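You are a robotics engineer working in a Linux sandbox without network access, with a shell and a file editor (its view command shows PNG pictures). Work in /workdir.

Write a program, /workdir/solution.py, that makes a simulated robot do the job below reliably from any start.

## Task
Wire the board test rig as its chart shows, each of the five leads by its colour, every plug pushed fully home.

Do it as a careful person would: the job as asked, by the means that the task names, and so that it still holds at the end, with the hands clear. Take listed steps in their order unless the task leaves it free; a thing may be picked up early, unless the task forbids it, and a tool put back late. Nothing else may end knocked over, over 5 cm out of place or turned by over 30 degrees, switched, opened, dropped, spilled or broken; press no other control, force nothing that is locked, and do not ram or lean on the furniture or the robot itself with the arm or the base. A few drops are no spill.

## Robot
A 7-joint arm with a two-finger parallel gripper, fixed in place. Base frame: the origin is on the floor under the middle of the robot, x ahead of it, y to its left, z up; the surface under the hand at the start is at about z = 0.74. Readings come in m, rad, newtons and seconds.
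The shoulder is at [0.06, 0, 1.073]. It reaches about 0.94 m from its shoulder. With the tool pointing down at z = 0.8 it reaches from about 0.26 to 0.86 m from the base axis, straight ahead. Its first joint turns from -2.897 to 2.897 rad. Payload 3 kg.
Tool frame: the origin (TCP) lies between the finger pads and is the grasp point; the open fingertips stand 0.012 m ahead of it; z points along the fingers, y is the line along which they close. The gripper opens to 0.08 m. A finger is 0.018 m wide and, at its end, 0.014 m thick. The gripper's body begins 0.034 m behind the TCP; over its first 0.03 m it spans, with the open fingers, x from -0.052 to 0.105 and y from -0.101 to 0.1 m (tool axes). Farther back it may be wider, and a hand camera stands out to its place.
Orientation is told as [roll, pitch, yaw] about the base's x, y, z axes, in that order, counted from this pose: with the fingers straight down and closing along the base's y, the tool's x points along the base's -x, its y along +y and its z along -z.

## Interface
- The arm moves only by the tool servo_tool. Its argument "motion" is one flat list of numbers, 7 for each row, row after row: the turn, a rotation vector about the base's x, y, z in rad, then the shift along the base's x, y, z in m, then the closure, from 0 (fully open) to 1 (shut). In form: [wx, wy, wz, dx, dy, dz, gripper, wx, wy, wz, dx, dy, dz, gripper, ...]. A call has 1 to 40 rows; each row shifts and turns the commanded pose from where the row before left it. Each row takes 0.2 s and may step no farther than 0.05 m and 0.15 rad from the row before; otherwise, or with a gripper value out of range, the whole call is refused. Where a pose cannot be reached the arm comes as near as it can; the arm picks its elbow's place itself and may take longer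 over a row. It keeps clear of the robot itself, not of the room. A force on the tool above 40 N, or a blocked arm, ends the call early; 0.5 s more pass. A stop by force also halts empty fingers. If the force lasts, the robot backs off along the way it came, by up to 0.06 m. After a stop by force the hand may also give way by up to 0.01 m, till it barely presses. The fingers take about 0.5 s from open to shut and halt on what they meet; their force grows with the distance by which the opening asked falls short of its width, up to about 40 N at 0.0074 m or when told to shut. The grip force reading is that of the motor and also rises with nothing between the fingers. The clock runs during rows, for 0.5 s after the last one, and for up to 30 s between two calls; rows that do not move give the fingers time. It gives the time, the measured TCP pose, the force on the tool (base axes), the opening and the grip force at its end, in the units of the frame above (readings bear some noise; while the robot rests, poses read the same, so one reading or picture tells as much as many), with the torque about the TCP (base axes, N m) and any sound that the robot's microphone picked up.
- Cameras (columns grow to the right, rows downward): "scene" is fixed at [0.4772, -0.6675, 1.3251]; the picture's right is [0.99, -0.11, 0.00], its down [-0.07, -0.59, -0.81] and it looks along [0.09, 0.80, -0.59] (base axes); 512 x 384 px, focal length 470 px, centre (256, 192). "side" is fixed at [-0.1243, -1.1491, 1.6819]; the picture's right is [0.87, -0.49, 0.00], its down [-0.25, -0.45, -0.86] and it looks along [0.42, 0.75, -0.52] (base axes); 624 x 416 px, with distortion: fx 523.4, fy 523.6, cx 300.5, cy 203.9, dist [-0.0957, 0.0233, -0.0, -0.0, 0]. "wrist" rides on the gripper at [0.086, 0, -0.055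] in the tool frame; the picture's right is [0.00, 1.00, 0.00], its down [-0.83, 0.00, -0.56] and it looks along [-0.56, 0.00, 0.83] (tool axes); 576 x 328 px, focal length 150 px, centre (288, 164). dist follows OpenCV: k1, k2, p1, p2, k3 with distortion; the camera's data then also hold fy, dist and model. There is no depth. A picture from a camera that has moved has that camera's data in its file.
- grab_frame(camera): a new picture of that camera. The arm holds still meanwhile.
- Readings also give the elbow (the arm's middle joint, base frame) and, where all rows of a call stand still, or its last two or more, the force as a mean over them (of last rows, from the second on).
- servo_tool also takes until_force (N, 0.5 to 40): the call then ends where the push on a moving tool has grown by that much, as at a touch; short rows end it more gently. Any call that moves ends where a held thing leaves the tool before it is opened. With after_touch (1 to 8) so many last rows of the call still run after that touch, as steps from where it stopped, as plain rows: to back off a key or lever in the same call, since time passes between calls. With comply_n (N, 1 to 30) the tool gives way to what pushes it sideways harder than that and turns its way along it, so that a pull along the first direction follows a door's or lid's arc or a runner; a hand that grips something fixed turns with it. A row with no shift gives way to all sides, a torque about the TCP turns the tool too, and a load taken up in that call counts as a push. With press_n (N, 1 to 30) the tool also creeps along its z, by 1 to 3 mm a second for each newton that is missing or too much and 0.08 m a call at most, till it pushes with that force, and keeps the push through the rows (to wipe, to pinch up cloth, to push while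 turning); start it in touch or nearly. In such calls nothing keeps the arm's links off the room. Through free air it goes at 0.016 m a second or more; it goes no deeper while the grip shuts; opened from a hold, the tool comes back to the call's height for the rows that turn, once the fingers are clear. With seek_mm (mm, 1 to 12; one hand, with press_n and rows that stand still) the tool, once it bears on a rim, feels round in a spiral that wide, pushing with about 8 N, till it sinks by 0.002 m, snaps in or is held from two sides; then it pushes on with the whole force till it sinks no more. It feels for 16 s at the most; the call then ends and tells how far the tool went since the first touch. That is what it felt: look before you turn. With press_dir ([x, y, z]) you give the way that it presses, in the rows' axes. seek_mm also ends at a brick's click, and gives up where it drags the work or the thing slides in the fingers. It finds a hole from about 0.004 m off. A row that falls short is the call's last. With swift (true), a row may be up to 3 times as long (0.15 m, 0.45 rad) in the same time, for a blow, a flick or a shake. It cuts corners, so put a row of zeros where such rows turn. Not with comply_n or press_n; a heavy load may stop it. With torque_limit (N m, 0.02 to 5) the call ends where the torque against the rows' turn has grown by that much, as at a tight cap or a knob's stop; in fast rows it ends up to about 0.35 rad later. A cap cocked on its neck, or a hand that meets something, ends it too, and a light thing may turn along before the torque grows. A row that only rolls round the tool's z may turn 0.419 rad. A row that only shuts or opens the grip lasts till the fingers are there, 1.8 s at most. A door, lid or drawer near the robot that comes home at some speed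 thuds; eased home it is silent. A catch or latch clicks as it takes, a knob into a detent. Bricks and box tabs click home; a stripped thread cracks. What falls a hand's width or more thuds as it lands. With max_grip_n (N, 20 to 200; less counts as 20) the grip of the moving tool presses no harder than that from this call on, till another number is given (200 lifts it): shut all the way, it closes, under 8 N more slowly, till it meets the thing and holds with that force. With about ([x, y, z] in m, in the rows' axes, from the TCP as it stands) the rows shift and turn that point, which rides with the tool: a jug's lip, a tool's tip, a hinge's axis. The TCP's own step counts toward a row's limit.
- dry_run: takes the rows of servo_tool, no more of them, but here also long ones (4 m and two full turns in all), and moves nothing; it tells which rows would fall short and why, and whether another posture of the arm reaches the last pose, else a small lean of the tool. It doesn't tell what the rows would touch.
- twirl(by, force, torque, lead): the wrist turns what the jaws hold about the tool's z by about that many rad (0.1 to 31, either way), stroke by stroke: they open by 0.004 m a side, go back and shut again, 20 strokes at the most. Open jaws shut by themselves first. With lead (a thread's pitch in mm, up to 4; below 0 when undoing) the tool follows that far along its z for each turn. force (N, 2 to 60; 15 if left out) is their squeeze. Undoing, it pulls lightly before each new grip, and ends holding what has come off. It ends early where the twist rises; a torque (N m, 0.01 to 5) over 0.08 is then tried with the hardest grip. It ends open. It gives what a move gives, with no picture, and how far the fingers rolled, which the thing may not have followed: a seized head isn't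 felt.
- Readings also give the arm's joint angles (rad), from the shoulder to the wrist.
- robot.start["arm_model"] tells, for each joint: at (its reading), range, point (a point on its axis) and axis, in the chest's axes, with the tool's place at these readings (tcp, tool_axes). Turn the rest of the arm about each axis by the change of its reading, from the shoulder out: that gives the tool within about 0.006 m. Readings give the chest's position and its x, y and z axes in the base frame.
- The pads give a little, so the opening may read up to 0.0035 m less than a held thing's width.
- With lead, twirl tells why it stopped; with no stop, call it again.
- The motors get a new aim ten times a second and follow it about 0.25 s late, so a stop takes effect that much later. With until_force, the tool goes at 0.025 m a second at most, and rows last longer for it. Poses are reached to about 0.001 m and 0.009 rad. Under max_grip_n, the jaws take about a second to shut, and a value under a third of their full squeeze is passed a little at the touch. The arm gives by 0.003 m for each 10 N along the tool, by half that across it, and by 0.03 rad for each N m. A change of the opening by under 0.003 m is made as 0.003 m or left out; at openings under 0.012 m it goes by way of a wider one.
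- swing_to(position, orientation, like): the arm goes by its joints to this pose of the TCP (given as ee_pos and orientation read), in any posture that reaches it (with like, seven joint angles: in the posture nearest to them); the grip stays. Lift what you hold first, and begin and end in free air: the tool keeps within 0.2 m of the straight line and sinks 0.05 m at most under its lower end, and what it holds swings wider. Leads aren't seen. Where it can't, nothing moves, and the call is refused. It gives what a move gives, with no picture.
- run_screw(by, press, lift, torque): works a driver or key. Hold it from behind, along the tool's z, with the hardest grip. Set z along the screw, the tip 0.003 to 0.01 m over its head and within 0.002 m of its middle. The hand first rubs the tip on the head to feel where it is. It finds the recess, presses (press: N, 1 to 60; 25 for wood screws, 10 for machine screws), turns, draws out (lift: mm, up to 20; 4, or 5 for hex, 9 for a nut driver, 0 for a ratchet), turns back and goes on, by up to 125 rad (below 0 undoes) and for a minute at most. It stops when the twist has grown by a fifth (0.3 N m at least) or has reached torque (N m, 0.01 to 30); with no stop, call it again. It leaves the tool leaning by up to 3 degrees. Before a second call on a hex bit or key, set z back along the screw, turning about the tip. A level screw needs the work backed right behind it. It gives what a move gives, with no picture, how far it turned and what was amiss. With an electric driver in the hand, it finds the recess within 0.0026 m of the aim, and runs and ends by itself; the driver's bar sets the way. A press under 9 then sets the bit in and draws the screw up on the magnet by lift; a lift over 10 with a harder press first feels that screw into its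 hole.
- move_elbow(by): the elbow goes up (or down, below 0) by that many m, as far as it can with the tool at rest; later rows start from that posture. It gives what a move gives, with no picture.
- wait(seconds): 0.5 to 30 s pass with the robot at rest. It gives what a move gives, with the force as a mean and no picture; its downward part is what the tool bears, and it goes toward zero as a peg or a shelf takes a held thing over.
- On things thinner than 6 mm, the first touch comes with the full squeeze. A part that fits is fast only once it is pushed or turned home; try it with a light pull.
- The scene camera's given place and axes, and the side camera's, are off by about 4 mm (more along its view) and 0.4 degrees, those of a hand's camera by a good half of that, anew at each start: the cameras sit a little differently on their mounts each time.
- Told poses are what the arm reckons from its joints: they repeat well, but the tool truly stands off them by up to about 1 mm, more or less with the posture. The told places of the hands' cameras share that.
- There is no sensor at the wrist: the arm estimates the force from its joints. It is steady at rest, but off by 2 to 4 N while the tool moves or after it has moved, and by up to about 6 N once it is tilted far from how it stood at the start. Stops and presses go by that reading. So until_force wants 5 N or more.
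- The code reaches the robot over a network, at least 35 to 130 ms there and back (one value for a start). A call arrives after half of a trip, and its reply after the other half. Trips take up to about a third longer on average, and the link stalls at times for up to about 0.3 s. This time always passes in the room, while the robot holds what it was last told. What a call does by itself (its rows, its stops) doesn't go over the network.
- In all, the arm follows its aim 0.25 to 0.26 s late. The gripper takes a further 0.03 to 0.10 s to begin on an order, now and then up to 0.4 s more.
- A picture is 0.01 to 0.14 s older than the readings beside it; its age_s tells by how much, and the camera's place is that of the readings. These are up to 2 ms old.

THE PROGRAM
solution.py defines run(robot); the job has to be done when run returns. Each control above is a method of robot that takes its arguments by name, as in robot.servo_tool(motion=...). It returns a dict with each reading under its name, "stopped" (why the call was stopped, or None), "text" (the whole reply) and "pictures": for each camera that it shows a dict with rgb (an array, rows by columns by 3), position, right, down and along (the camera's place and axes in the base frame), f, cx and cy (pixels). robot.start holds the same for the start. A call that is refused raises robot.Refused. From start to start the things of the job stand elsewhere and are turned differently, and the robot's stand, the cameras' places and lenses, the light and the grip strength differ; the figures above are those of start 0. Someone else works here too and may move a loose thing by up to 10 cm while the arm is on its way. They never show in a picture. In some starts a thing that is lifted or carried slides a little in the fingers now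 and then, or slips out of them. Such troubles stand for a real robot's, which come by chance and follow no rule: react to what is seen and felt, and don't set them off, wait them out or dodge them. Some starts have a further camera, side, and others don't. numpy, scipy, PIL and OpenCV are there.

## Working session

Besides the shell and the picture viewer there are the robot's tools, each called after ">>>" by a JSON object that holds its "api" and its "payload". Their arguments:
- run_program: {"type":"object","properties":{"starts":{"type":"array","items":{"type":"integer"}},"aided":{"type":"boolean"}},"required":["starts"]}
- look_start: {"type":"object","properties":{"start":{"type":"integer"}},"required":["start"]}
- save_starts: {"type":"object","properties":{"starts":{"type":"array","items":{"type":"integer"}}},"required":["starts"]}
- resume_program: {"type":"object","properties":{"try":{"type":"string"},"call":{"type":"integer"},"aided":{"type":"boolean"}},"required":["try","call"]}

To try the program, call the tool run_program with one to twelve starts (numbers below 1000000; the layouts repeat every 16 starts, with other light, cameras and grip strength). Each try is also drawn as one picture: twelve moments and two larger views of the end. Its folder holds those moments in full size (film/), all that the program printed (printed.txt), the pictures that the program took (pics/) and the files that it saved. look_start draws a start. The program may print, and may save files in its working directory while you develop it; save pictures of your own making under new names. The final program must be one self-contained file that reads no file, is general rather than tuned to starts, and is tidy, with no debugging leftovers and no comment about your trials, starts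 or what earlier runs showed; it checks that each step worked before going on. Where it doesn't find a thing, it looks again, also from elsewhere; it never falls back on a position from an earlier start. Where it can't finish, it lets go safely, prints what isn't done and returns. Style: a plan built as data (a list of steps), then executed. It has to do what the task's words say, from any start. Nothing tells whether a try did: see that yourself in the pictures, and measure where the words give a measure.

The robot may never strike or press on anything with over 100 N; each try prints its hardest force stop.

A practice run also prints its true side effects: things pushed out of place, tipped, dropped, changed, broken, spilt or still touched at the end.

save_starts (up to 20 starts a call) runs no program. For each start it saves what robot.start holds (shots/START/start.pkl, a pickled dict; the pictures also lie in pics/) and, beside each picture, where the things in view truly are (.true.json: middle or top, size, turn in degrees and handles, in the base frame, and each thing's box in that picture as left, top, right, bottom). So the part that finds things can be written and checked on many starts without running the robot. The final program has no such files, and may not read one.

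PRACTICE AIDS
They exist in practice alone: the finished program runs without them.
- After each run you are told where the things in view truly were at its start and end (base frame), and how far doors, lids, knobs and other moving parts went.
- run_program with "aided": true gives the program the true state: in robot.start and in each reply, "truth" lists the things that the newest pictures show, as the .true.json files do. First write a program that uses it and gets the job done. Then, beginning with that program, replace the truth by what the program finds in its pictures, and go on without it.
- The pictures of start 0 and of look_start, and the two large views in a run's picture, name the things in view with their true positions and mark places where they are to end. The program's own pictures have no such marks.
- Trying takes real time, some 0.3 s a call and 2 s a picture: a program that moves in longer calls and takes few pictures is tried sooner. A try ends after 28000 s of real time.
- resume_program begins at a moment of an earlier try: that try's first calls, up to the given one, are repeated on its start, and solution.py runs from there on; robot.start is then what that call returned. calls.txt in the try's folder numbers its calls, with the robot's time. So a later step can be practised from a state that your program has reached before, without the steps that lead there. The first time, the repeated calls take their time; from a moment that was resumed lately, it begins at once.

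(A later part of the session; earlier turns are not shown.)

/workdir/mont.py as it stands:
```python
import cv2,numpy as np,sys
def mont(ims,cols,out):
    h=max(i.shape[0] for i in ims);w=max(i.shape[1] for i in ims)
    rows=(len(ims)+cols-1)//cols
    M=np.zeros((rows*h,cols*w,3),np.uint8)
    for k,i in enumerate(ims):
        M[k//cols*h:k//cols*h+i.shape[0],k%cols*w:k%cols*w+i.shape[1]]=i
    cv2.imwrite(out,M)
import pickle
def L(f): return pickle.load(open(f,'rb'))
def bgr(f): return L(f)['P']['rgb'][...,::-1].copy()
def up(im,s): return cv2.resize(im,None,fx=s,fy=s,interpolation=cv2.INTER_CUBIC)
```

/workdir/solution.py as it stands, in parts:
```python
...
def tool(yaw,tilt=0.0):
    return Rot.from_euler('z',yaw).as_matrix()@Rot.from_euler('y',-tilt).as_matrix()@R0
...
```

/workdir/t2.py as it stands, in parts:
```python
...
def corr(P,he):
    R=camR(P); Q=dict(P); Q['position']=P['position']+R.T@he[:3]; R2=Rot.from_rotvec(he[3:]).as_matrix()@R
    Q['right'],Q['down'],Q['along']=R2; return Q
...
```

View /workdir/v/a.png

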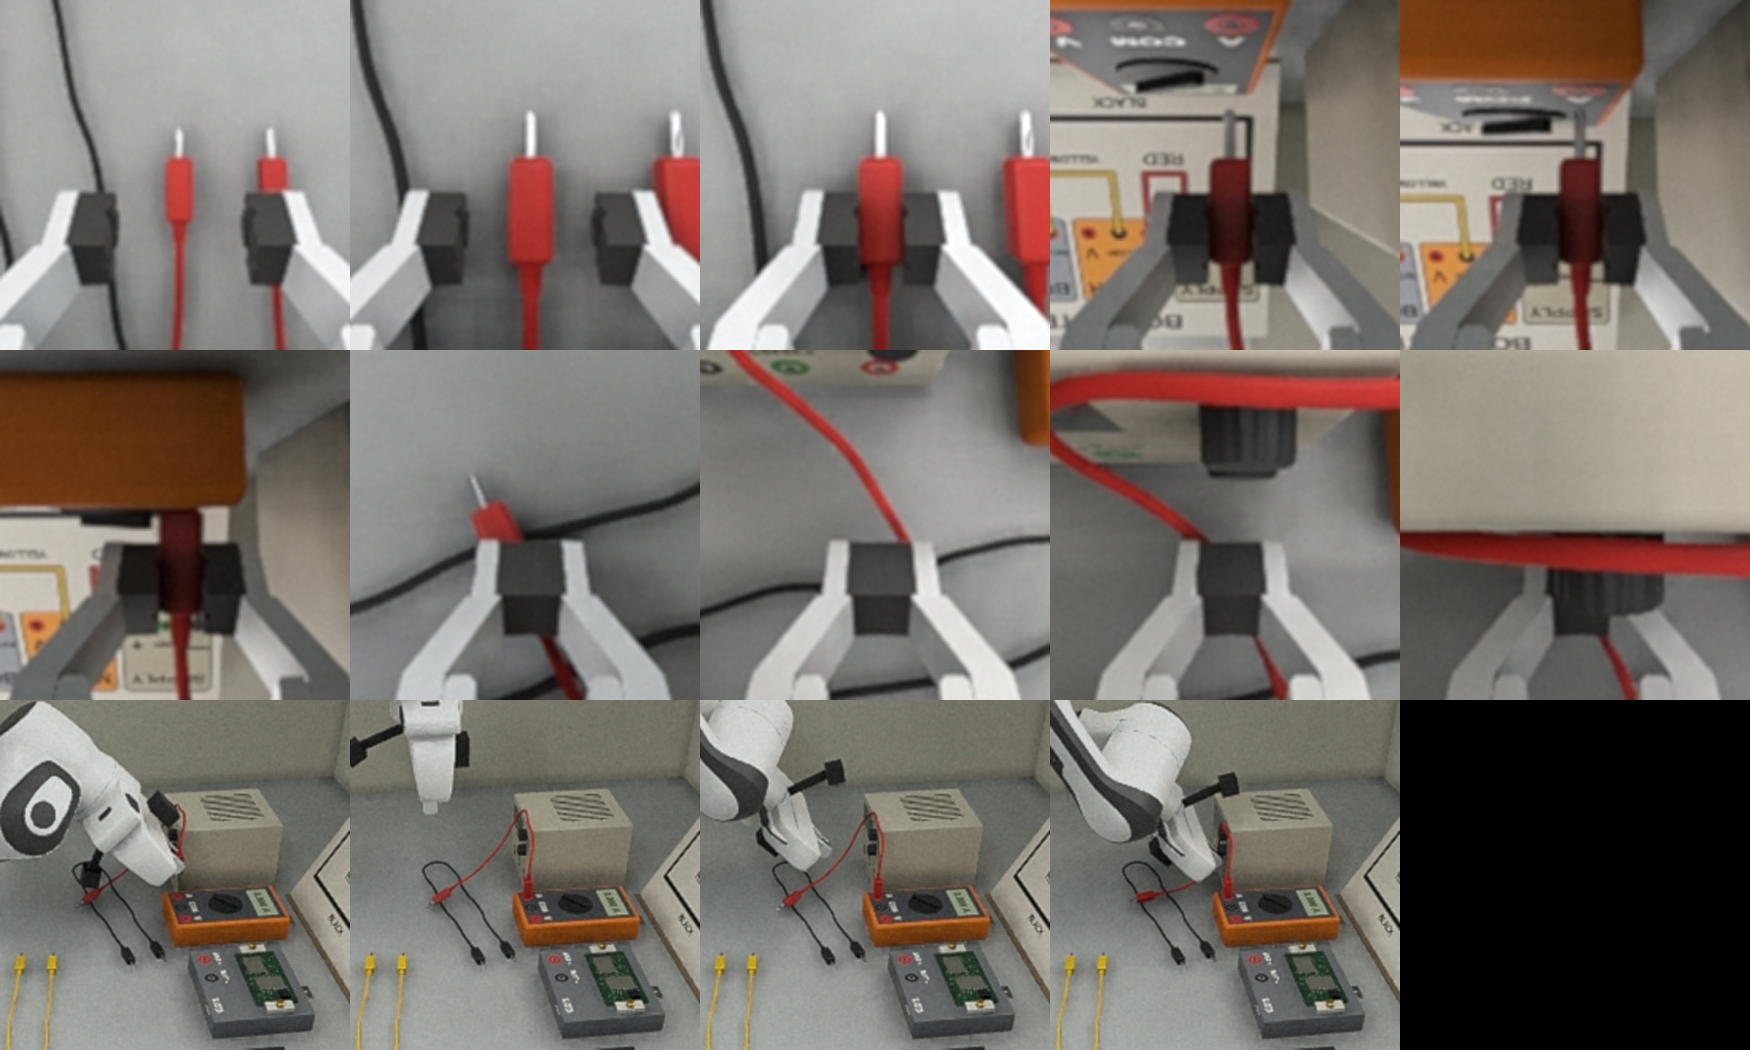

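```bash
mkdir -p /workdir/src; cd /workdir
cat > src/a_head.py <<'E'
"""Wire the board test rig as its chart shows.

The wrist camera finds the five instruments and their sockets, which also calibrates the camera.
Each plug is then found, fitted in 3-D, picked up, measured in the fingers, pushed home by feel and checked by eye.
"""
import math
from dataclasses import dataclass, field, replace

import cv2
import numpy as np
from scipy import ndimage
from scipy.optimize import least_squares
from scipy.spatial.transform import Rotation

MM = 0.001
UP = np.array([0.0, 0.0, 1.0])
TABLE_Z = 0.74
rad = math.radians

# ---------------------------------------------------------------- what the things look like

GREY, WHITE, DARK, METAL = (150, 150, 150), (235, 235, 232), (40, 40, 42), (170, 170, 170)
RED, GREEN, ORANGE, BEIGE = (200, 50, 50), (50, 130, 70), (215, 115, 45), (175, 170, 152)


@dataclass(frozen=True)
class Socket:
    """A socket in its instrument's axes (mm): depth behind the front, left of the middle, height."""
    place: tuple
    kind: str
    on_top: bool = False
    colour: tuple = DARK


@dataclass(frozen=True)
class Instrument:
    """A box of size (depth, width, height) in mm. Marks on its top are (near, far, right, left, colour)."""
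    size: tuple
    colour: tuple
    row_place: float
    marks: tuple
    sockets: dict
    juts: tuple = ()


INSTRUMENTS = {
    "supply": Instrument(
        (150, 130, 110), BEIGE, 150, ((50, 130, -42, 42, (130, 127, 114)),),
        {"-": Socket((0, 38, 27), "banana"), "GND": Socket((0, 0, 27), "banana", colour=GREEN),
         "+": Socket((0, -38, 27), "banana", colour=RED)},
        (((-15, -53, 55), (0, -31, 102)),)),
    "meter": Instrument(
        (158, 90, 37), ORANGE, 0,
        ((6, 152, -41, 41, (75, 75, 80)), (118, 147, -34, 34, (170, 185, 155)), (59, 101, -21, 21, (50, 50, 52))),
        {"A": Socket((17, 29, 37), "banana", True, RED), "COM": Socket((17, 0, 37), "banana", True),
         "V": Socket((17, -29, 37), "banana", True, RED)},
        (((54, -26, 37), (106, 26, 52)),)),
    "board": Instrument(
        (110, 140, 28), (115, 117, 125), -160,
        ((52, 102, -52, 52, (50, 85, 55)), (60, 92, 50, 64, WHITE), (60, 92, -64, -50, WHITE), (6, 14, -55, -29, WHITE)),
        {"BAT+": Socket((16, 49, 28), "banana", True, RED), "BAT-": Socket((16, 10, 28), "banana", True),
         "USB": Socket((0, -42, 14), "small")},
        (((50, -66, 28), (104, 66, 46)),)),
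    "tester": Instrument(
        (55, 92, 30), (60, 60, 62), -325,
        ((27, 50, -29, 29, (35, 40, 55)), (7, 15, 9, 35, (190, 190, 190)), (7, 15, -29, -15, (190, 190, 190))),
        {"OUT": Socket((0, 22, 14), "wide"), "IN": Socket((0, -22, 14), "small")}),
    "hub": Instrument(
        (70, 84, 34), WHITE, -445, (),
        {"5V": Socket((0, 20, 14.8), "wide"), "9V": Socket((0, -20, 14.8), "wide")}),
}
PORT_OPENINGS = {"wide": (12.8, 5.2), "small": (9.0, 3.0)}

E
cat > src/b_geom.py <<'E'

# ---------------------------------------------------------------- geometry and pictures

FINGERS_DOWN = np.diag([-1.0, 1.0, -1.0])


def unit(vector):
    return np.asarray(vector, float) / np.linalg.norm(vector)


def heading(angle):
    return np.array([math.cos(angle), math.sin(angle), 0.0])


def bearing(vector):
    return math.atan2(vector[1], vector[0])


def wrap(angle):
    return (angle + math.pi) % (2 * math.pi) - math.pi


def turn(rotation_vector):
    return Rotation.from_rotvec(rotation_vector).as_matrix()


def turn_between(start, end):
    return Rotation.from_matrix(end @ start.T).as_rotvec()


@dataclass(frozen=True)
class Pose:
    """A pose of the tool. At yaw 0 the camera is on the robot's side; a positive tilt lowers the camera."""
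    point: np.ndarray
    yaw: float
    tilt: float = 0.0

    @property
    def axes(self):
        return turn(UP * self.yaw) @ turn([0.0, -self.tilt, 0.0]) @ FINGERS_DOWN

    def shifted(self, shift):
        return replace(self, point=self.point + shift)

    def toward(self, other, share):
        return Pose(self.point + (other.point - self.point) * share, self.yaw + (other.yaw - self.yaw) * share,
                    self.tilt + (other.tilt - self.tilt) * share)


CAMERA_PLACE = np.array([0.086, 0.0, -0.055])
CAMERA_SLANT = rad(34.2)


def looking_at(target, yaw, slant, distance):
    """The tool pose whose camera sees target from that distance, slant off the vertical, in the picture's middle."""
    sight = heading(yaw) * math.sin(slant) - UP * math.cos(slant)
    pose = Pose(target - sight * distance, yaw, slant - CAMERA_SLANT)
    return pose.shifted(-pose.axes @ CAMERA_PLACE)


class View:
    """A wrist picture with the camera's pose, corrected by the mount's error (shift, turn) in the camera's axes."""

    def __init__(self, picture, mount, opening):
        self.rgb = np.asarray(picture["rgb"], np.float32)
        self.focal = picture["f"]
        self.middle = np.array([picture["cx"], picture["cy"]]) - 0.5
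        self.told_place = np.array(picture["position"], float)
        self.told_axes = Rotation.from_matrix([picture["right"], picture["down"], picture["along"]]).as_matrix()
        self.opening = opening
        self.correct(mount)

    def correct(self, mount):
        self.place = self.told_place + self.told_axes.T @ mount[:3]
        self.axes = turn(mount[3:]) @ self.told_axes

    def project(self, points):
        local = (points - self.place) @ self.axes.T
        return self.middle + self.focal * local[..., :2] / np.maximum(local[..., 2:], 1e-4)

    def ray(self, pixels):
        flat = (np.asarray(pixels, float) - self.middle) / self.focal
        return np.concatenate([flat, np.ones_like(flat[..., :1])], -1) @ self.axes

    def sample(self, image, points, outside=0.0):
        """The values of image (this view's size) at a 2-D array of points."""
        pixels = self.project(points).astype(np.float32)
        return cv2.remap(image, pixels[..., 0], pixels[..., 1], cv2.INTER_LINEAR, borderValue=(outside,) * 3)

    def clear_of_hand(self):
        """1 where the picture shows the room, 0 where it shows the fingers or the gripper's body."""
        mask = np.ones(self.rgb.shape[:2], np.uint8)
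        told = self.project
        hand = self.told_place, self.told_axes
        for side in (-1, 1):
            corners = [(x, side * (self.opening / 2 + y), z) for x in (-0.012, 0.013)
                       for y, z in ((-0.003, 0.016), (0.017, 0.016), (-0.003, -0.036), (0.032, -0.036))]
            local = (np.array(corners) - CAMERA_PLACE) @ CAMERA_AXES.T
            outline = self.middle + self.focal * local[:, :2] / local[:, 2:]
            cv2.fillConvexPoly(mask, cv2.convexHull(outline.round().astype(np.int32)), 0)
        mask[int(self.middle[1] + 0.68 * self.focal):] = 0
        return mask.astype(np.float32)


CAMERA_AXES = np.array([[0.0, 1.0, 0.0], [-math.cos(CAMERA_SLANT), 0.0, -math.sin(CAMERA_SLANT)],
                        [-math.sin(CAMERA_SLANT), 0.0, math.cos(CAMERA_SLANT)]])


def plane(origin, row_axis, column_axis, rows, columns):
    """Points of a plane as a 2-D array, at the given distances along its two axes."""
    return origin + rows[:, None, None] * row_axis + columns[None, :, None] * column_axis


def span(low, high, step):
    return low + step * np.arange(round((high - low) / step) + 1)


def best_match(image, template):
    """The correlation of the best match and its (row, column), to a fraction of a cell."""
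    score = cv2.matchTemplate(image, template, cv2.TM_CCOEFF_NORMED)
    peak = np.array(np.unravel_index(score.argmax(), score.shape))
    place = peak.astype(float)
    for axis, step in enumerate(np.eye(2, dtype=int)):
        if 0 < peak[axis] < score.shape[axis] - 1:
            before, here, after = score[tuple(peak - step)], score[tuple(peak)], score[tuple(peak + step)]
            place[axis] += 0.5 * (before - after) / min(before - 2 * here + after, -1e-9)
    return float(score.max()), place

E
sed -i '/told = self.project/d;/hand = self.told_place/d' src/b_geom.py
cat > src/c_rig.py <<'E'

# ---------------------------------------------------------------- the rig

@dataclass
class Placement:
    """Where an instrument stands: the middle of its front's foot, and the bearing from its front to its back."""
    foot: np.ndarray
    yaw: float

    @property
    def axes(self):
        return turn(UP * self.yaw)

    def point(self, millimetres):
        return self.foot + np.asarray(millimetres, float) * MM @ self.axes.T


def top_template(model, cell):
    """A drawing of an instrument's top on the bench, with its first cell's place (mm)."""
    depth, width, _ = model.size
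    rows, columns = span(-9, depth + 9, cell), span(-width / 2 - 9, width / 2 + 9, cell)
    back, left = np.meshgrid(rows, columns, indexing="ij")
    image = np.full(back.shape + (3,), GREY, np.float32)
    for near, far, right_end, left_end, colour in ((0, depth, -width / 2, width / 2, model.colour),) + model.marks:
        image[(back >= near) & (back <= far) & (left >= right_end) & (left <= left_end)] = colour
    for socket in model.sockets.values():
        if socket.on_top:
            image[np.hypot(back - socket.place[0], left - socket.place[1]) < 8.5] = socket.colour
    return cv2.GaussianBlur(image, (0, 0), 0.8), np.array([rows[0], columns[0]])


def match_top(view, model, guess, reach, turns, cell):
    """Search for an instrument's top within reach (mm) of a guessed placement. Gives (score, placement)."""
    template, first = top_template(model, cell)
    cells = round(reach / cell)
    rows, columns = (first[k] + cell * np.arange(-cells, template.shape[k] + cells) for k in range(2))
    best = (-1.0, guess)
    for by in turns:
        frame = Placement(guess.foot, guess.yaw + by)
        points = plane(frame.point((0, 0, model.size[2])), *frame.axes.T[:2], rows * MM, columns * MM)
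        score, place = best_match(view.sample(view.rgb, points, GREY[0]), template)
        if score > best[0]:
            best = (score, Placement(frame.point((*(place - cells) * cell, 0)), frame.yaw))
    return best


def socket_template(model, socket, cell, blur):
    """A drawing of a socket with a little of the face around it."""
    if socket.kind == "banana":
        rows = columns = span(-10.5, 10.5, cell)
        radius = np.hypot(*np.meshgrid(rows, columns, indexing="ij"))
        layers = (radius < 8.3, socket.colour), (radius < 3.8, METAL), (radius < 2.1, (15, 15, 15))
    else:
        width, height = PORT_OPENINGS[socket.kind]
        rows, columns = span(-4.5, 4.5, cell), span(-width / 2 - 4.5, width / 2 + 4.5, cell)
        up, across = np.abs(np.meshgrid(rows, columns, indexing="ij"))
        outside = np.maximum(up - height / 2, across - width / 2)
        layers = (outside < 1.2, METAL), (outside < 0, (15, 15, 15))
    face = model.marks[0][4] if model.colour == ORANGE else model.colour
    image = np.full((len(rows), len(columns), 3), face, np.float32)
    for where, colour in layers:
        image[where] = colour
    return cv2.GaussianBlur(image, (0, 0), blur / cell), rows, columns


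def spot_socket(view, model, socket, placement, reach):
    """The pixel at which the view shows a socket that is expected within reach (mm), or None."""
    cell = 0.25
    middle, (back, left, up) = placement.point(socket.place), placement.axes.T
    normal, row_axis = (up, back) if socket.on_top else (-back, up)
    sight = view.place - middle
    distance = np.linalg.norm(sight)
    if distance > 0.2 or sight @ normal < 0.5 * distance or unit(sight) @ view.axes[2] > -0.75:
        return None
    template, rows, columns = socket_template(model, socket, cell, 0.8 * distance / view.focal / MM)
    around = [span(axis[0] - reach, axis[-1] + reach, cell) * MM for axis in (rows, columns)]
    score, place = best_match(view.sample(view.rgb, plane(middle, row_axis, left, *around)), template)
    shift = place * cell - reach
    found = middle + (shift[0] * row_axis + shift[1] * left) * MM
    seen = view.sample(view.clear_of_hand(), plane(found, row_axis, left, rows * MM, columns * MM))
    if score < 0.55 or np.abs(shift).max() > reach - cell or seen.min() < 0.5:
        return None
    return view.project(found)


def adjust(views, placements, mount, reach):
    """Fit the placements and the camera's mount to the sockets seen in all views.

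    Gives the placements, the mount and, for each instrument, how many sightings agree with the fit.
    """
    names = list(placements)
    sightings = [(view, name, socket, pixel) for view in views for name in names
                 for socket in INSTRUMENTS[name].sockets.values()
                 if (pixel := spot_socket(view, INSTRUMENTS[name], socket, placements[name], reach)) is not None]
    first = np.array([[*placements[name].foot, placements[name].yaw] for name in names])

    def unpack(x):
        for view in views:
            view.correct(x[:6])
        return {name: Placement(row[:3], row[3]) for name, row in zip(names, x[6:].reshape(-1, 4))}

    def misses(x):
        placed = unpack(x)
        return np.array([view.project(placed[name].point(socket.place)) - pixel
                         for view, name, socket, pixel in sightings]).reshape(-1, 2)

    def residuals(x):
        rows = x[6:].reshape(-1, 4)
        return np.concatenate([misses(x).ravel() / 0.3, x[:3] / (2.5 * MM), x[3:6] / 0.005,
                               ((rows - first) / (0.01, 0.01, 0.01, 0.03)).ravel(),
                               (rows[:, 2] - rows[:, 2].mean()) / (0.4 * MM)])

    fit = least_squares(residuals, np.concatenate([mount, first.ravel()]), loss="soft_l1", x_scale=MM)
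    agreeing = np.linalg.norm(misses(fit.x), axis=1) < 1.2
    counts = {name: sum(good and seen[1] == name for good, seen in zip(agreeing, sightings)) for name in names}
    return unpack(fit.x), fit.x[:6], counts

E
cat > src/d_arm.py <<'E'

# ---------------------------------------------------------------- the arm

class Trouble(Exception):
    """A step did not work."""


class Arm:
    """Moves the tool through Poses and keeps the newest readings."""

    def __init__(self, robot):
        self.robot = robot
        self.mount = np.zeros(6)
        self.read(robot.start)
        self.width = self.opening
        self.aim = Pose(self.point, 0.0)
        self.take_measured()

    def read(self, reply):
        self.point = np.array(reply["ee_pos"], float)
        self.axes = Rotation.from_euler("xyz", reply["orientation"]).as_matrix() @ FINGERS_DOWN
        self.force = np.array(reply["force"], float)
        self.opening = reply["opening"]
        self.joints = np.array(reply["joint angles"], float)
        self.stopped = reply["stopped"]

    def take_measured(self):
        """After a stop the robot goes on from where the tool is."""
        yaw = self.aim.yaw + wrap(bearing(self.axes[:, 1]) - math.pi / 2 - self.aim.yaw)
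        fingers = self.axes[:, 2]
        self.aim = Pose(self.point, yaw, math.atan2(fingers @ heading(yaw), -fingers[2]))
        self.aim_axes = self.axes

    def rows(self, poses, step, swing):
        """Rows that lead through the poses, each with the pose that it reaches."""
        rows, last, axes = [], self.aim, self.aim_axes
        for pose in poses:
            angle = math.hypot(pose.yaw - last.yaw, pose.tilt - last.tilt)
            angle += np.linalg.norm(turn_between(axes, last.axes))
            count = max(1, math.ceil(max(np.linalg.norm(pose.point - last.point) / step, angle / swing)))
            start = last
            for k in range(1, count + 1):
                goal = start.toward(pose, k / count)
                miss = turn(turn_between(start.axes, axes) * (count - k) / (count - k + 1) * (k == 1))
                goal_axes = goal.axes
                rows.append(([*turn_between(axes, goal_axes), *(goal.point - last.point), 1 - self.width / 0.08], goal))
                last, axes = goal, goal_axes
        return rows

    def move(self, *poses, step=0.03, swing=0.11, **options):
        """Go through the poses. Gives False if the robot stopped on the way."""
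        rows = self.rows(poses, step, swing)
        for first in range(0, len(rows), 40):
            batch = rows[first:first + 40]
            motion = [float(np.clip(x, -1, 1)) for row, _ in batch for x in row]
            self.read(self.robot.servo_tool(motion=motion, **options))
            self.aim = batch[-1][1]
            self.aim_axes = self.aim.axes
            if self.stopped:
                self.take_measured()
                return False
        return True

    def grip(self, width):
        self.width = width
        self.move(self.aim, self.aim)

    def look(self):
        self.move(self.aim)
        picture = self.robot.grab_frame(camera="wrist")["pictures"]["wrist"]
        return View(picture, self.mount, self.opening)

E
sed -i '/miss = turn(turn_between/d' src/d_arm.py
cat > dev_hook.py <<'E'

import pickle as _pk, time as _time
np.set_printoptions(precision=4,suppress=True,linewidth=200)
class _Spy:
    def __init__(s,r): s._r=r; s.start=r.start; s.Refused=r.Refused; s.n=0; s.last=r.start; s.truth=r.start.get('truth'); s.tag=''
    def __getattr__(s,k):
        f=getattr(s._r,k)
        def g(**a):
            d=f(**a)
            if k=='grab_frame':
                s.truth=d.get('truth'); P=d['pictures'][a['camera']]
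                _pk.dump(dict(P=P,p=s.last['ee_pos'],ori=s.last['orientation'],o=s.last['opening'],q=s.last['joint angles'],truth=s.truth,tag=s.tag,t=s.last['clock']),open(f'v{s.n:03d}.pkl','wb')); s.n+=1
            elif 'ee_pos' in d:
                s.last=d
                if d['stopped']: print('    [stop]',d['clock'],d['stopped'][:90])
            return d
        return g
E
cat > exp.py <<'E'
def run(robot):
    robot=_Spy(robot); arm=Arm(robot); t0=_time.time()
    az=0.35
    arm.move(Pose(heading(az)*0.5+UP*1.08,az,rad(-10)))
    v=arm.look()
    guess=Placement(heading(az)*0.65+UP*TABLE_Z,az)
    s,meter=match_top(v,INSTRUMENTS['meter'],guess,500,np.radians(np.arange(-70,71,5)),3.0)
    print('meter',s,meter,_time.time()-t0)
    pl={}
    for names,l in ((('supply','meter'),90),(('board',),-160),(('tester','hub'),-385)):
        arm.move(Pose(meter.point((0,l,250)),meter.yaw)); v=arm.look()
        for n in names:
            m=INSTRUMENTS[n]
            s,pl[n]=match_top(v,m,Placement(meter.point((10,m.row_place,0)),meter.yaw),60,np.radians(np.arange(-10,10.1,1)),1.5)
            print(n,round(s,2),pl[n].foot,math.degrees(pl[n].yaw))
        meter=pl['meter']
    views=[]
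    def shot(n,loc,dy,slant,dist):
        P=looking_at(pl[n].point(loc),pl[n].yaw+rad(dy),rad(slant),dist)
        arm.move(P); views.append(arm.look()); print(n,dy,np.round(arm.point-P.point,4),arm.joints)
    for n,l in (('hub',0),('tester',0),('board',-35)):
        for dy in (-20,20): shot(n,(15,l,14),dy,50,0.135)
    arm.move(arm.aim.shifted(UP*0.03))
    for n,l in (('board',30),('meter',-10)):
        for dy in (-25,0): shot(n,(25,l,35),dy,22,0.15)
    arm.move(Pose(pl['meter'].point((-90,0,100)),meter.yaw))
    for dy,l in ((15,-15),(-15,15)): shot('supply',(0,l,27),dy,55,0.15)
    mount=np.zeros(6)
    for reach in (9,3):
        pl,mount,counts=adjust(views,pl,mount,reach); print(counts,mount)
    arm.mount=mount
    meter=pl['meter']
    print('RIG',meter.foot,round(math.degrees(meter.yaw),1),[(n,np.round((p.foot-meter.foot)@meter.axes*1000,1).tolist(),round(math.degrees(p.yaw-meter.yaw),1)) for n,p in pl.items() if n!='meter'])
    _pk.dump(({n:(p.foot,p.yaw) for n,p in pl.items()},mount),open('rig.pkl','wb'))
    for l in (150,0,-150,-300,-450):
        arm.move(looking_at(meter.point((-130,l,0)),meter.yaw,rad(10),0.25)); arm.look()
    arm.move(looking_at(meter.point((250,-100,120)),meter.yaw,rad(50),0.33)); arm.look()
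    print(robot._r.dry_run(motion=[0,0,0,0.3,0,0,0, 0,0,3,0,0,0,0]))
    print(robot._r.dry_run(motion=[0,0,0,-0.05,0,0,0]))
    print(robot._r.dry_run(motion=[0,0,-2.9,-0.1,0,0,0]))
E
cat > build.sh <<'E'
#!/bin/bash
# ./build.sh -> final ; ./build.sh FILE -> sources + dev hook + FILE
cd /workdir
if [ -z "$1" ]; then cat src/*.py > solution.py; else cat src/*.py dev_hook.py $1 > solution.py; fi
cat src/*.py > lib.py
python3 -c "import solution"
E
chmod +x build.sh; ./build.sh exp.py
```

```text
(no output)
```

>>> {"api": "run_program", "payload": {"starts": [1], "aided": true}}

```text
start 1: the program ran to its end; ended at 75 s after 71 calls; force stops 0; side effects: none; picture: runs/006_start1/film.png
truly, at the start (base frame, m): red test lead middle [0.329, 0.381, 0.743]; red banana plug middle [0.338, 0.281, 0.746], turned -162.0 degrees; red banana plug middle [0.378, 0.294, 0.746], turned -162.0 degrees; yellow test lead middle [0.503, 0.206, 0.743]; yellow banana plug middle [0.461, 0.302, 0.746], turned 12.0 degrees; yellow banana plug middle [0.502, 0.311, 0.746], turned 12.0 degrees; black test lead middle [0.377, 0.493, 0.742]; black banana plug middle [0.503, 0.408, 0.746], turned -116.0 degrees; black banana plug middle [0.521, 0.446, 0.746], turned -116.0 degrees; white usb lead middle [0.676, 0.055, 0.742]; white wide usb plug middle [0.631, 0.141, 0.744], turned 15.0 degrees; white small usb plug middle [0.672, 0.152, 0.744], turned 15.0 degrees; blue usb lead middle [0.747, 0.151, 0.742]; blue wide usb plug middle [0.675, 0.222, 0.744], turned 34.0 degrees; blue small usb plug middle [0.71, 0.245, 0.744], turned 33.0 degrees
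truly, at the end (base frame, m): red test lead middle [0.329, 0.381, 0.743]; red banana plug middle [0.338, 0.281, 0.746], turned -162.0 degrees; red banana plug middle [0.378, 0.294, 0.746], turned -162.0 degrees; yellow test lead middle [0.503, 0.206, 0.743]; yellow banana plug middle [0.461, 0.302, 0.746], turned 12.0 degrees; yellow banana plug middle [0.502, 0.311, 0.746], turned 12.0 degrees; black test lead middle [0.377, 0.493, 0.742]; black banana plug middle [0.503, 0.408, 0.746], turned -116.0 degrees; black banana plug middle [0.521, 0.446, 0.746], turned -116.0 degrees; white usb lead middle [0.676, 0.055, 0.742]; white wide usb plug middle [0.631, 0.141, 0.744], turned 15.0 degrees; white small usb plug middle [0.672, 0.152, 0.744], turned 15.0 degrees; blue usb lead middle [0.747, 0.151, 0.742]; blue wide usb plug middle [0.675, 0.222, 0.744], turned 34.0 degrees; blue small usb plug middle [0.71, 0.245, 0.744], turned 33.0 degrees
and 0.419 rad; another posture of the arm reaches the last pose)', 'truth': [{'name': 'red test lead', 'centre': [0.329, 0.381, 0.743], 'corners': [[0.331, 0.303, 0.746], [0.371, 0.316, 0.746], [0.323, 0.444, 0.742], [0.295, 0.437, 0.742]], 'top_z': 0.746}, {'name': 'red banana plug', 'centre': [0.338, 0.281, 0.746], 'size': [0.012, 0.012, 0.05], 'yaw': -162.0, 'tilt': 90, 'foot_top_z': [0.74, 0.752]}, {'name': 'red banana plug', 'centre': [0.378, 0.294, 0.746], 'size': [0.012, 0.012, 0.05], 'yaw': -162.0, 'tilt': 90, 'foot_top_z': [0.74, 0.752]}, {'name': 'yellow test lead', 'centre': [0.503, 0.206, 0.743], 'corners': [[0.503, 0.138, 0.742], [0.532, 0.142, 0.742], [0.506, 0.288, 0.746], [0.465, 0.28, 0.746]], 'top_z': 0.746}, {'name': 'yellow banana plug', 'centre': [0.461, 0.302, 0.746], 'size': [0.012, 0.012, 0.05], 'yaw':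 12.0, 'tilt': 90, 'foot_top_z': [0.74, 0.752]}, {'name': 'yellow banana plug', 'centre': [0.502, 0.311, 0.746], 'size': [0.012, 0.012, 0.05], 'yaw': 12.0, 'tilt': 90, 'foot_top_z': [0.74, 0.752]}, {'name': 'black test lead', 'centre': [0.377, 0.493, 0.742], 'corners': [[0.269, 0.531, 0.742], [0.482, 0.418, 0.746], [0.501, 0.456, 0.746], [0.279, 0.558, 0.742]], 'top_z': 0.746}, {'name': 'black banana plug', 'centre': [0.503, 0.408, 0.746], 'size': [0.012, 0.012, 0.05], 'yaw': -116.0, 'tilt': 90, 'foot_top_z': [0.74, 0.752]}, {'name': 'black banana plug', 'centre': [0.521, 0.446, 0.746], 'size': [0.012, 0.012, 0.05], 'yaw': -116.0, 'tilt': 90, 'foot_top_z': [0.74, 0.752]}, {'name': 'white usb lead', 'centre': [0.676, 0.055, 0.742], 'corners': [[0.681, -0.011, 0.742], [0.708, 0.0, 0.742], [0.676, 0.135, 0.744], [0.636, 0.122, 0.744]], 'top_z': 0.744}, {'name': 'white wide usb plug', 'centre': [0.631, 0.141, 0.744], 'size': [0.016, 0.009, 0.043], 'yaw': 15.0, 'tilt': 90, 'foot_top_z': [0.74, 0.749]}, {'name': 'white small usb plug', 'centre': [0.672, 0.152, 0.744], 'size': [0.013, 0.008, 0.038], 'yaw': 15.0, 'tilt': 90, 'foot_top_z': [0.74, 0.748]}, {'name': 'blue usb lead', 'centre': [0.747, 0.151, 0.742], 'corners': [[0.772, 0.088, 0.742], [0.795, 0.109, 0.742], [0.719, 0.231, 0.744], [0.685, 0.206, 0.744]], 'top_z': 0.744}, {'name': 'blue wide usb plug', 'centre': [0.675, 0.222, 0.744], 'size': [0.016, 0.009, 0.043], 'yaw': 34.0, 'tilt': 90, 'foot_top_z': [0.74, 0.749]}, {'name': 'blue small usb plug', 'centre': [0.71, 0.245, 0.744], 'size': [0.013, 0.008, 0.038], 'yaw': 33.0, 'tilt': 90, 'foot_top_z': [0.74, 0.748]}], 'pictures': {}}
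```

```bash
cd /workdir; cut -c1-420 runs/006_start1/printed.txt
```

```text
meter 0.619599461555481 Placement(foot=array([0.7694, 0.0744, 0.74  ]), yaw=np.float64(-0.17359877559829884)) 1.4970405101776123
supply 0.41 [0.8746 0.2692 0.74  ] -9.946477170421186
meter 0.2 [0.7347 0.0269 0.74  ] -19.946477170421186
board 0.39 [ 0.7646 -0.1035  0.74  ] -22.94647717042119
tester 0.3 [ 0.6001 -0.292   0.74  ] -29.94647717042119
hub 0.31 [ 0.6337 -0.4296  0.74  ] -25.94647717042119
hub -20 [ 0.0003 -0.0006  0.0004] [-0.344  0.826 -0.311  1.669  0.379  0.424 -0.049]
hub 20 [ 0.0014 -0.0012  0.0002] [-0.656  0.805  0.005  1.63   0.309  0.489 -0.806]
tester -20 [ 0.0009 -0.0014  0.    ] [-0.049  0.625 -0.393  2.087  0.393  0.236  0.154]
tester 20 [ 0.0008 -0.0007  0.0002] [-0.511  0.571  0.031  2.098  0.319  0.215 -0.613]
board -20 [ 0.001  -0.0008  0.0003] [ 0.199  0.829 -0.412  1.696  0.29   0.456  0.449]
board 20 [ 0.0007 -0.0013 -0.0001] [-0.108  0.764 -0.094  1.733  0.253  0.382 -0.337]
board -25 [ 0.001  -0.0015 -0.    ] [-0.052  1.127 -0.227  0.862  0.34   1.347  0.564]
board 0 [ 0.0012 -0.0015 -0.    ] [-0.066  1.239 -0.192  0.644  0.234  1.473  0.209]
meter -25 [ 0.0008 -0.0021  0.0005] [ 0.113  0.871 -0.213  1.333  0.342  1.133  0.572]
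meter 0 [ 0.0005 -0.0017  0.0004] [ 0.098  0.911 -0.166  1.244  0.218  1.204  0.234]
supply 15 [ 0.0004 -0.0018  0.0003] [ 0.408  1.063 -0.14   1.148  0.047  0.583  0.241]
supply -15 [ 0.0007 -0.0026  0.0009] [ 0.525  1.321 -0.342  0.661  0.058  0.944  0.887]
{'supply': 0, 'meter': 0, 'board': 0, 'tester': 0, 'hub': 0} [0. 0. 0. 0. 0. 0.]
{'supply': 0, 'meter': 0, 'board': 0, 'tester': 0, 'hub': 0} [0. 0. 0. 0. 0. 0.]
RIG [0.7347 0.0269 0.74  ] -19.9 [('supply', [48.8, 275.5, 0.0], 10.0), ('board', [72.6, -112.3, 0.0], -3.0), ('tester', [-17.8, -345.7, 0.0], -10.0), ('hub', [60.7, -463.6, 0.0], -6.0)]
{'stopped': None, 'text': 'would fall short: row 1, 2 (row 1: the arm is stretched; short by 0.193 m and 0.0 rad; no clear posture reaches the last pose from here)', 'would fall short': 'row 1, 2 (row 1: the arm is stretched; short by 0.193 m and 0.0 rad; no clear posture reaches the last pose from here)', 'truth': [{'name': 'red test lead', 'centre': [0.329, 0.381, 0.743], 'corners': [[0.331, 0.303, 0.746], [0.371, 
{'stopped': None, 'text': 'every row is in reach', 'every row is in reach': '', 'truth': [{'name': 'red test lead', 'centre': [0.329, 0.381, 0.743], 'corners': [[0.331, 0.303, 0.746], [0.371, 0.316, 0.746], [0.323, 0.444, 0.742], [0.295, 0.437, 0.742]], 'top_z': 0.746}, {'name': 'red banana plug', 'centre': [0.338, 0.281, 0.746], 'size': [0.012, 0.012, 0.05], 'yaw': -162.0, 'tilt': 90, 'foot_top_z': [0.74, 0.752]}, {
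{'stopped': None, 'text': 'would fall short: row 1 (row 1: joint 7 at its end (1 is at the shoulder); short by 0.014 m and 0.419 rad; another posture of the arm reaches the last pose)', 'would fall short': 'row 1 (row 1: joint 7 at its end (1 is at the shoulder); short by 0.014 m and 0.419 rad; another posture of the arm reaches the last pose)', 'truth': [{'name': 'red test lead', 'centre': [0.329, 0.381, 0.743], 'co
```

```bash
cd /workdir; python3 -c "
from mont import *
mont([bgr(f'runs/006_start1/v{k:03d}.pkl') for k in (0,1)],2,'v/a.png')
"
```

```text
(no output)
```

View /workdir/v/a.png

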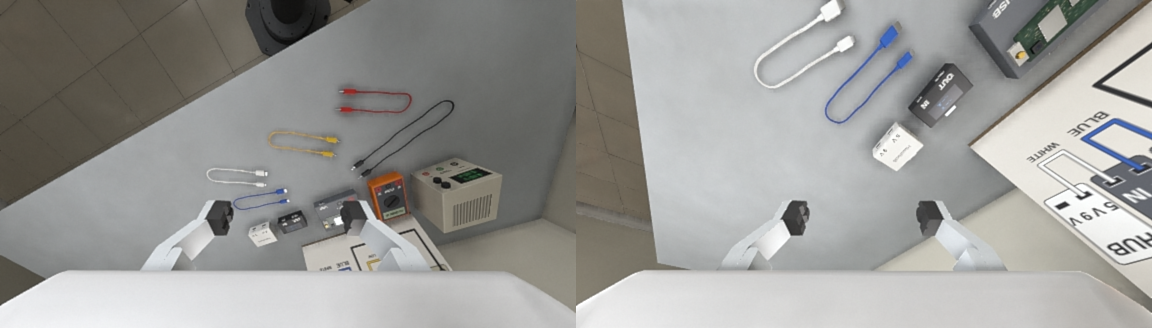

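```bash
cd /workdir; python3 - <<'E'
import re
s=open('src/b_geom.py').read()
s=s.replace('''        self.rgb = np.asarray(picture["rgb"], np.float32)
''','')
s=s.replace('''        self.opening = opening
        self.correct(mount)
''','''        self.correct(mount)
        rgb = np.asarray(picture["rgb"], np.float32)
        self.room = self.clear_of_hand(rgb.shape[:2], opening)
        self.rgb = rgb * GREY[0] / bench_colour(rgb[self.room > 0])
''')
s=s.replace('def clear_of_hand(self):','def clear_of_hand(self, shape, opening):').replace('np.ones(self.rgb.shape[:2], np.uint8)','np.ones(shape, np.uint8)').replace('self.opening / 2','opening / 2').replace('0.68 * self.focal','0.62 * self.focal')
s=s.replace('''class View:''','''def bench_colour(pixels):
    """The commonest light, nearly grey colour: the bench's."""
    light = pixels.mean(axis=1)
    tint = (pixels[:, [0, 2]] + 5) / (pixels[:, 1:2] + 5)
    chosen = (np.abs(tint - 1).max(axis=1) < 0.35) & (light > 0.6 * np.percentile(light, 80))
    return np.median(pixels[chosen] if chosen.any() else pixels, axis=0).astype(np.float32)


def tones(rgb):
    """Brightness and two colour differences, weighted for matching drawings against pictures."""
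    return rgb @ np.float32([[0.2, 1.0, 0.5], [0.3, -1.0, 0.5], [0.1, 0.0, -1.0]])


class View:''')
open('src/b_geom.py','w').write(s)
s=open('src/c_rig.py').read()
s=s.replace('view.clear_of_hand()','view.room')
s=s.replace('''    best = (-1.0, guess)
''','''    image = tones(np.where(view.room[..., None] > 0, view.rgb, np.float32(GREY[0])))
    best = (-1.0, guess)
''').replace('best_match(view.sample(view.rgb, points, GREY[0]), template)','best_match(view.sample(image, points), tones(template))')
open('src/c_rig.py','w').write(s)
s=open('exp.py').read()
s=s.replace("heading(az)*0.5+UP*1.08,az,rad(-10)","heading(az)*0.6+UP*1.08,az,rad(-15)")
s=s[:s.index("    print(robot._r.dry_run")]+"    print('\\n'*1500)\n"
open('exp.py','w').write(s)
E
./build.sh exp.py; python3 -c "
from lib import *
from mont import L
d=L('runs/006_start1/v000.pkl'); v=View(d['P'],np.zeros(6),0.08)
print(match_top(v,INSTRUMENTS['meter'],Placement(heading(.35)*0.65+UP*TABLE_Z,.35),500,np.radians(np.arange(-70,71,5)),3.0))
"
```

```text
(0.485942006111145, Placement(foot=array([0.51127525, 0.48843705, 0.74      ]), yaw=np.float64(0.7863323129985824)))
```

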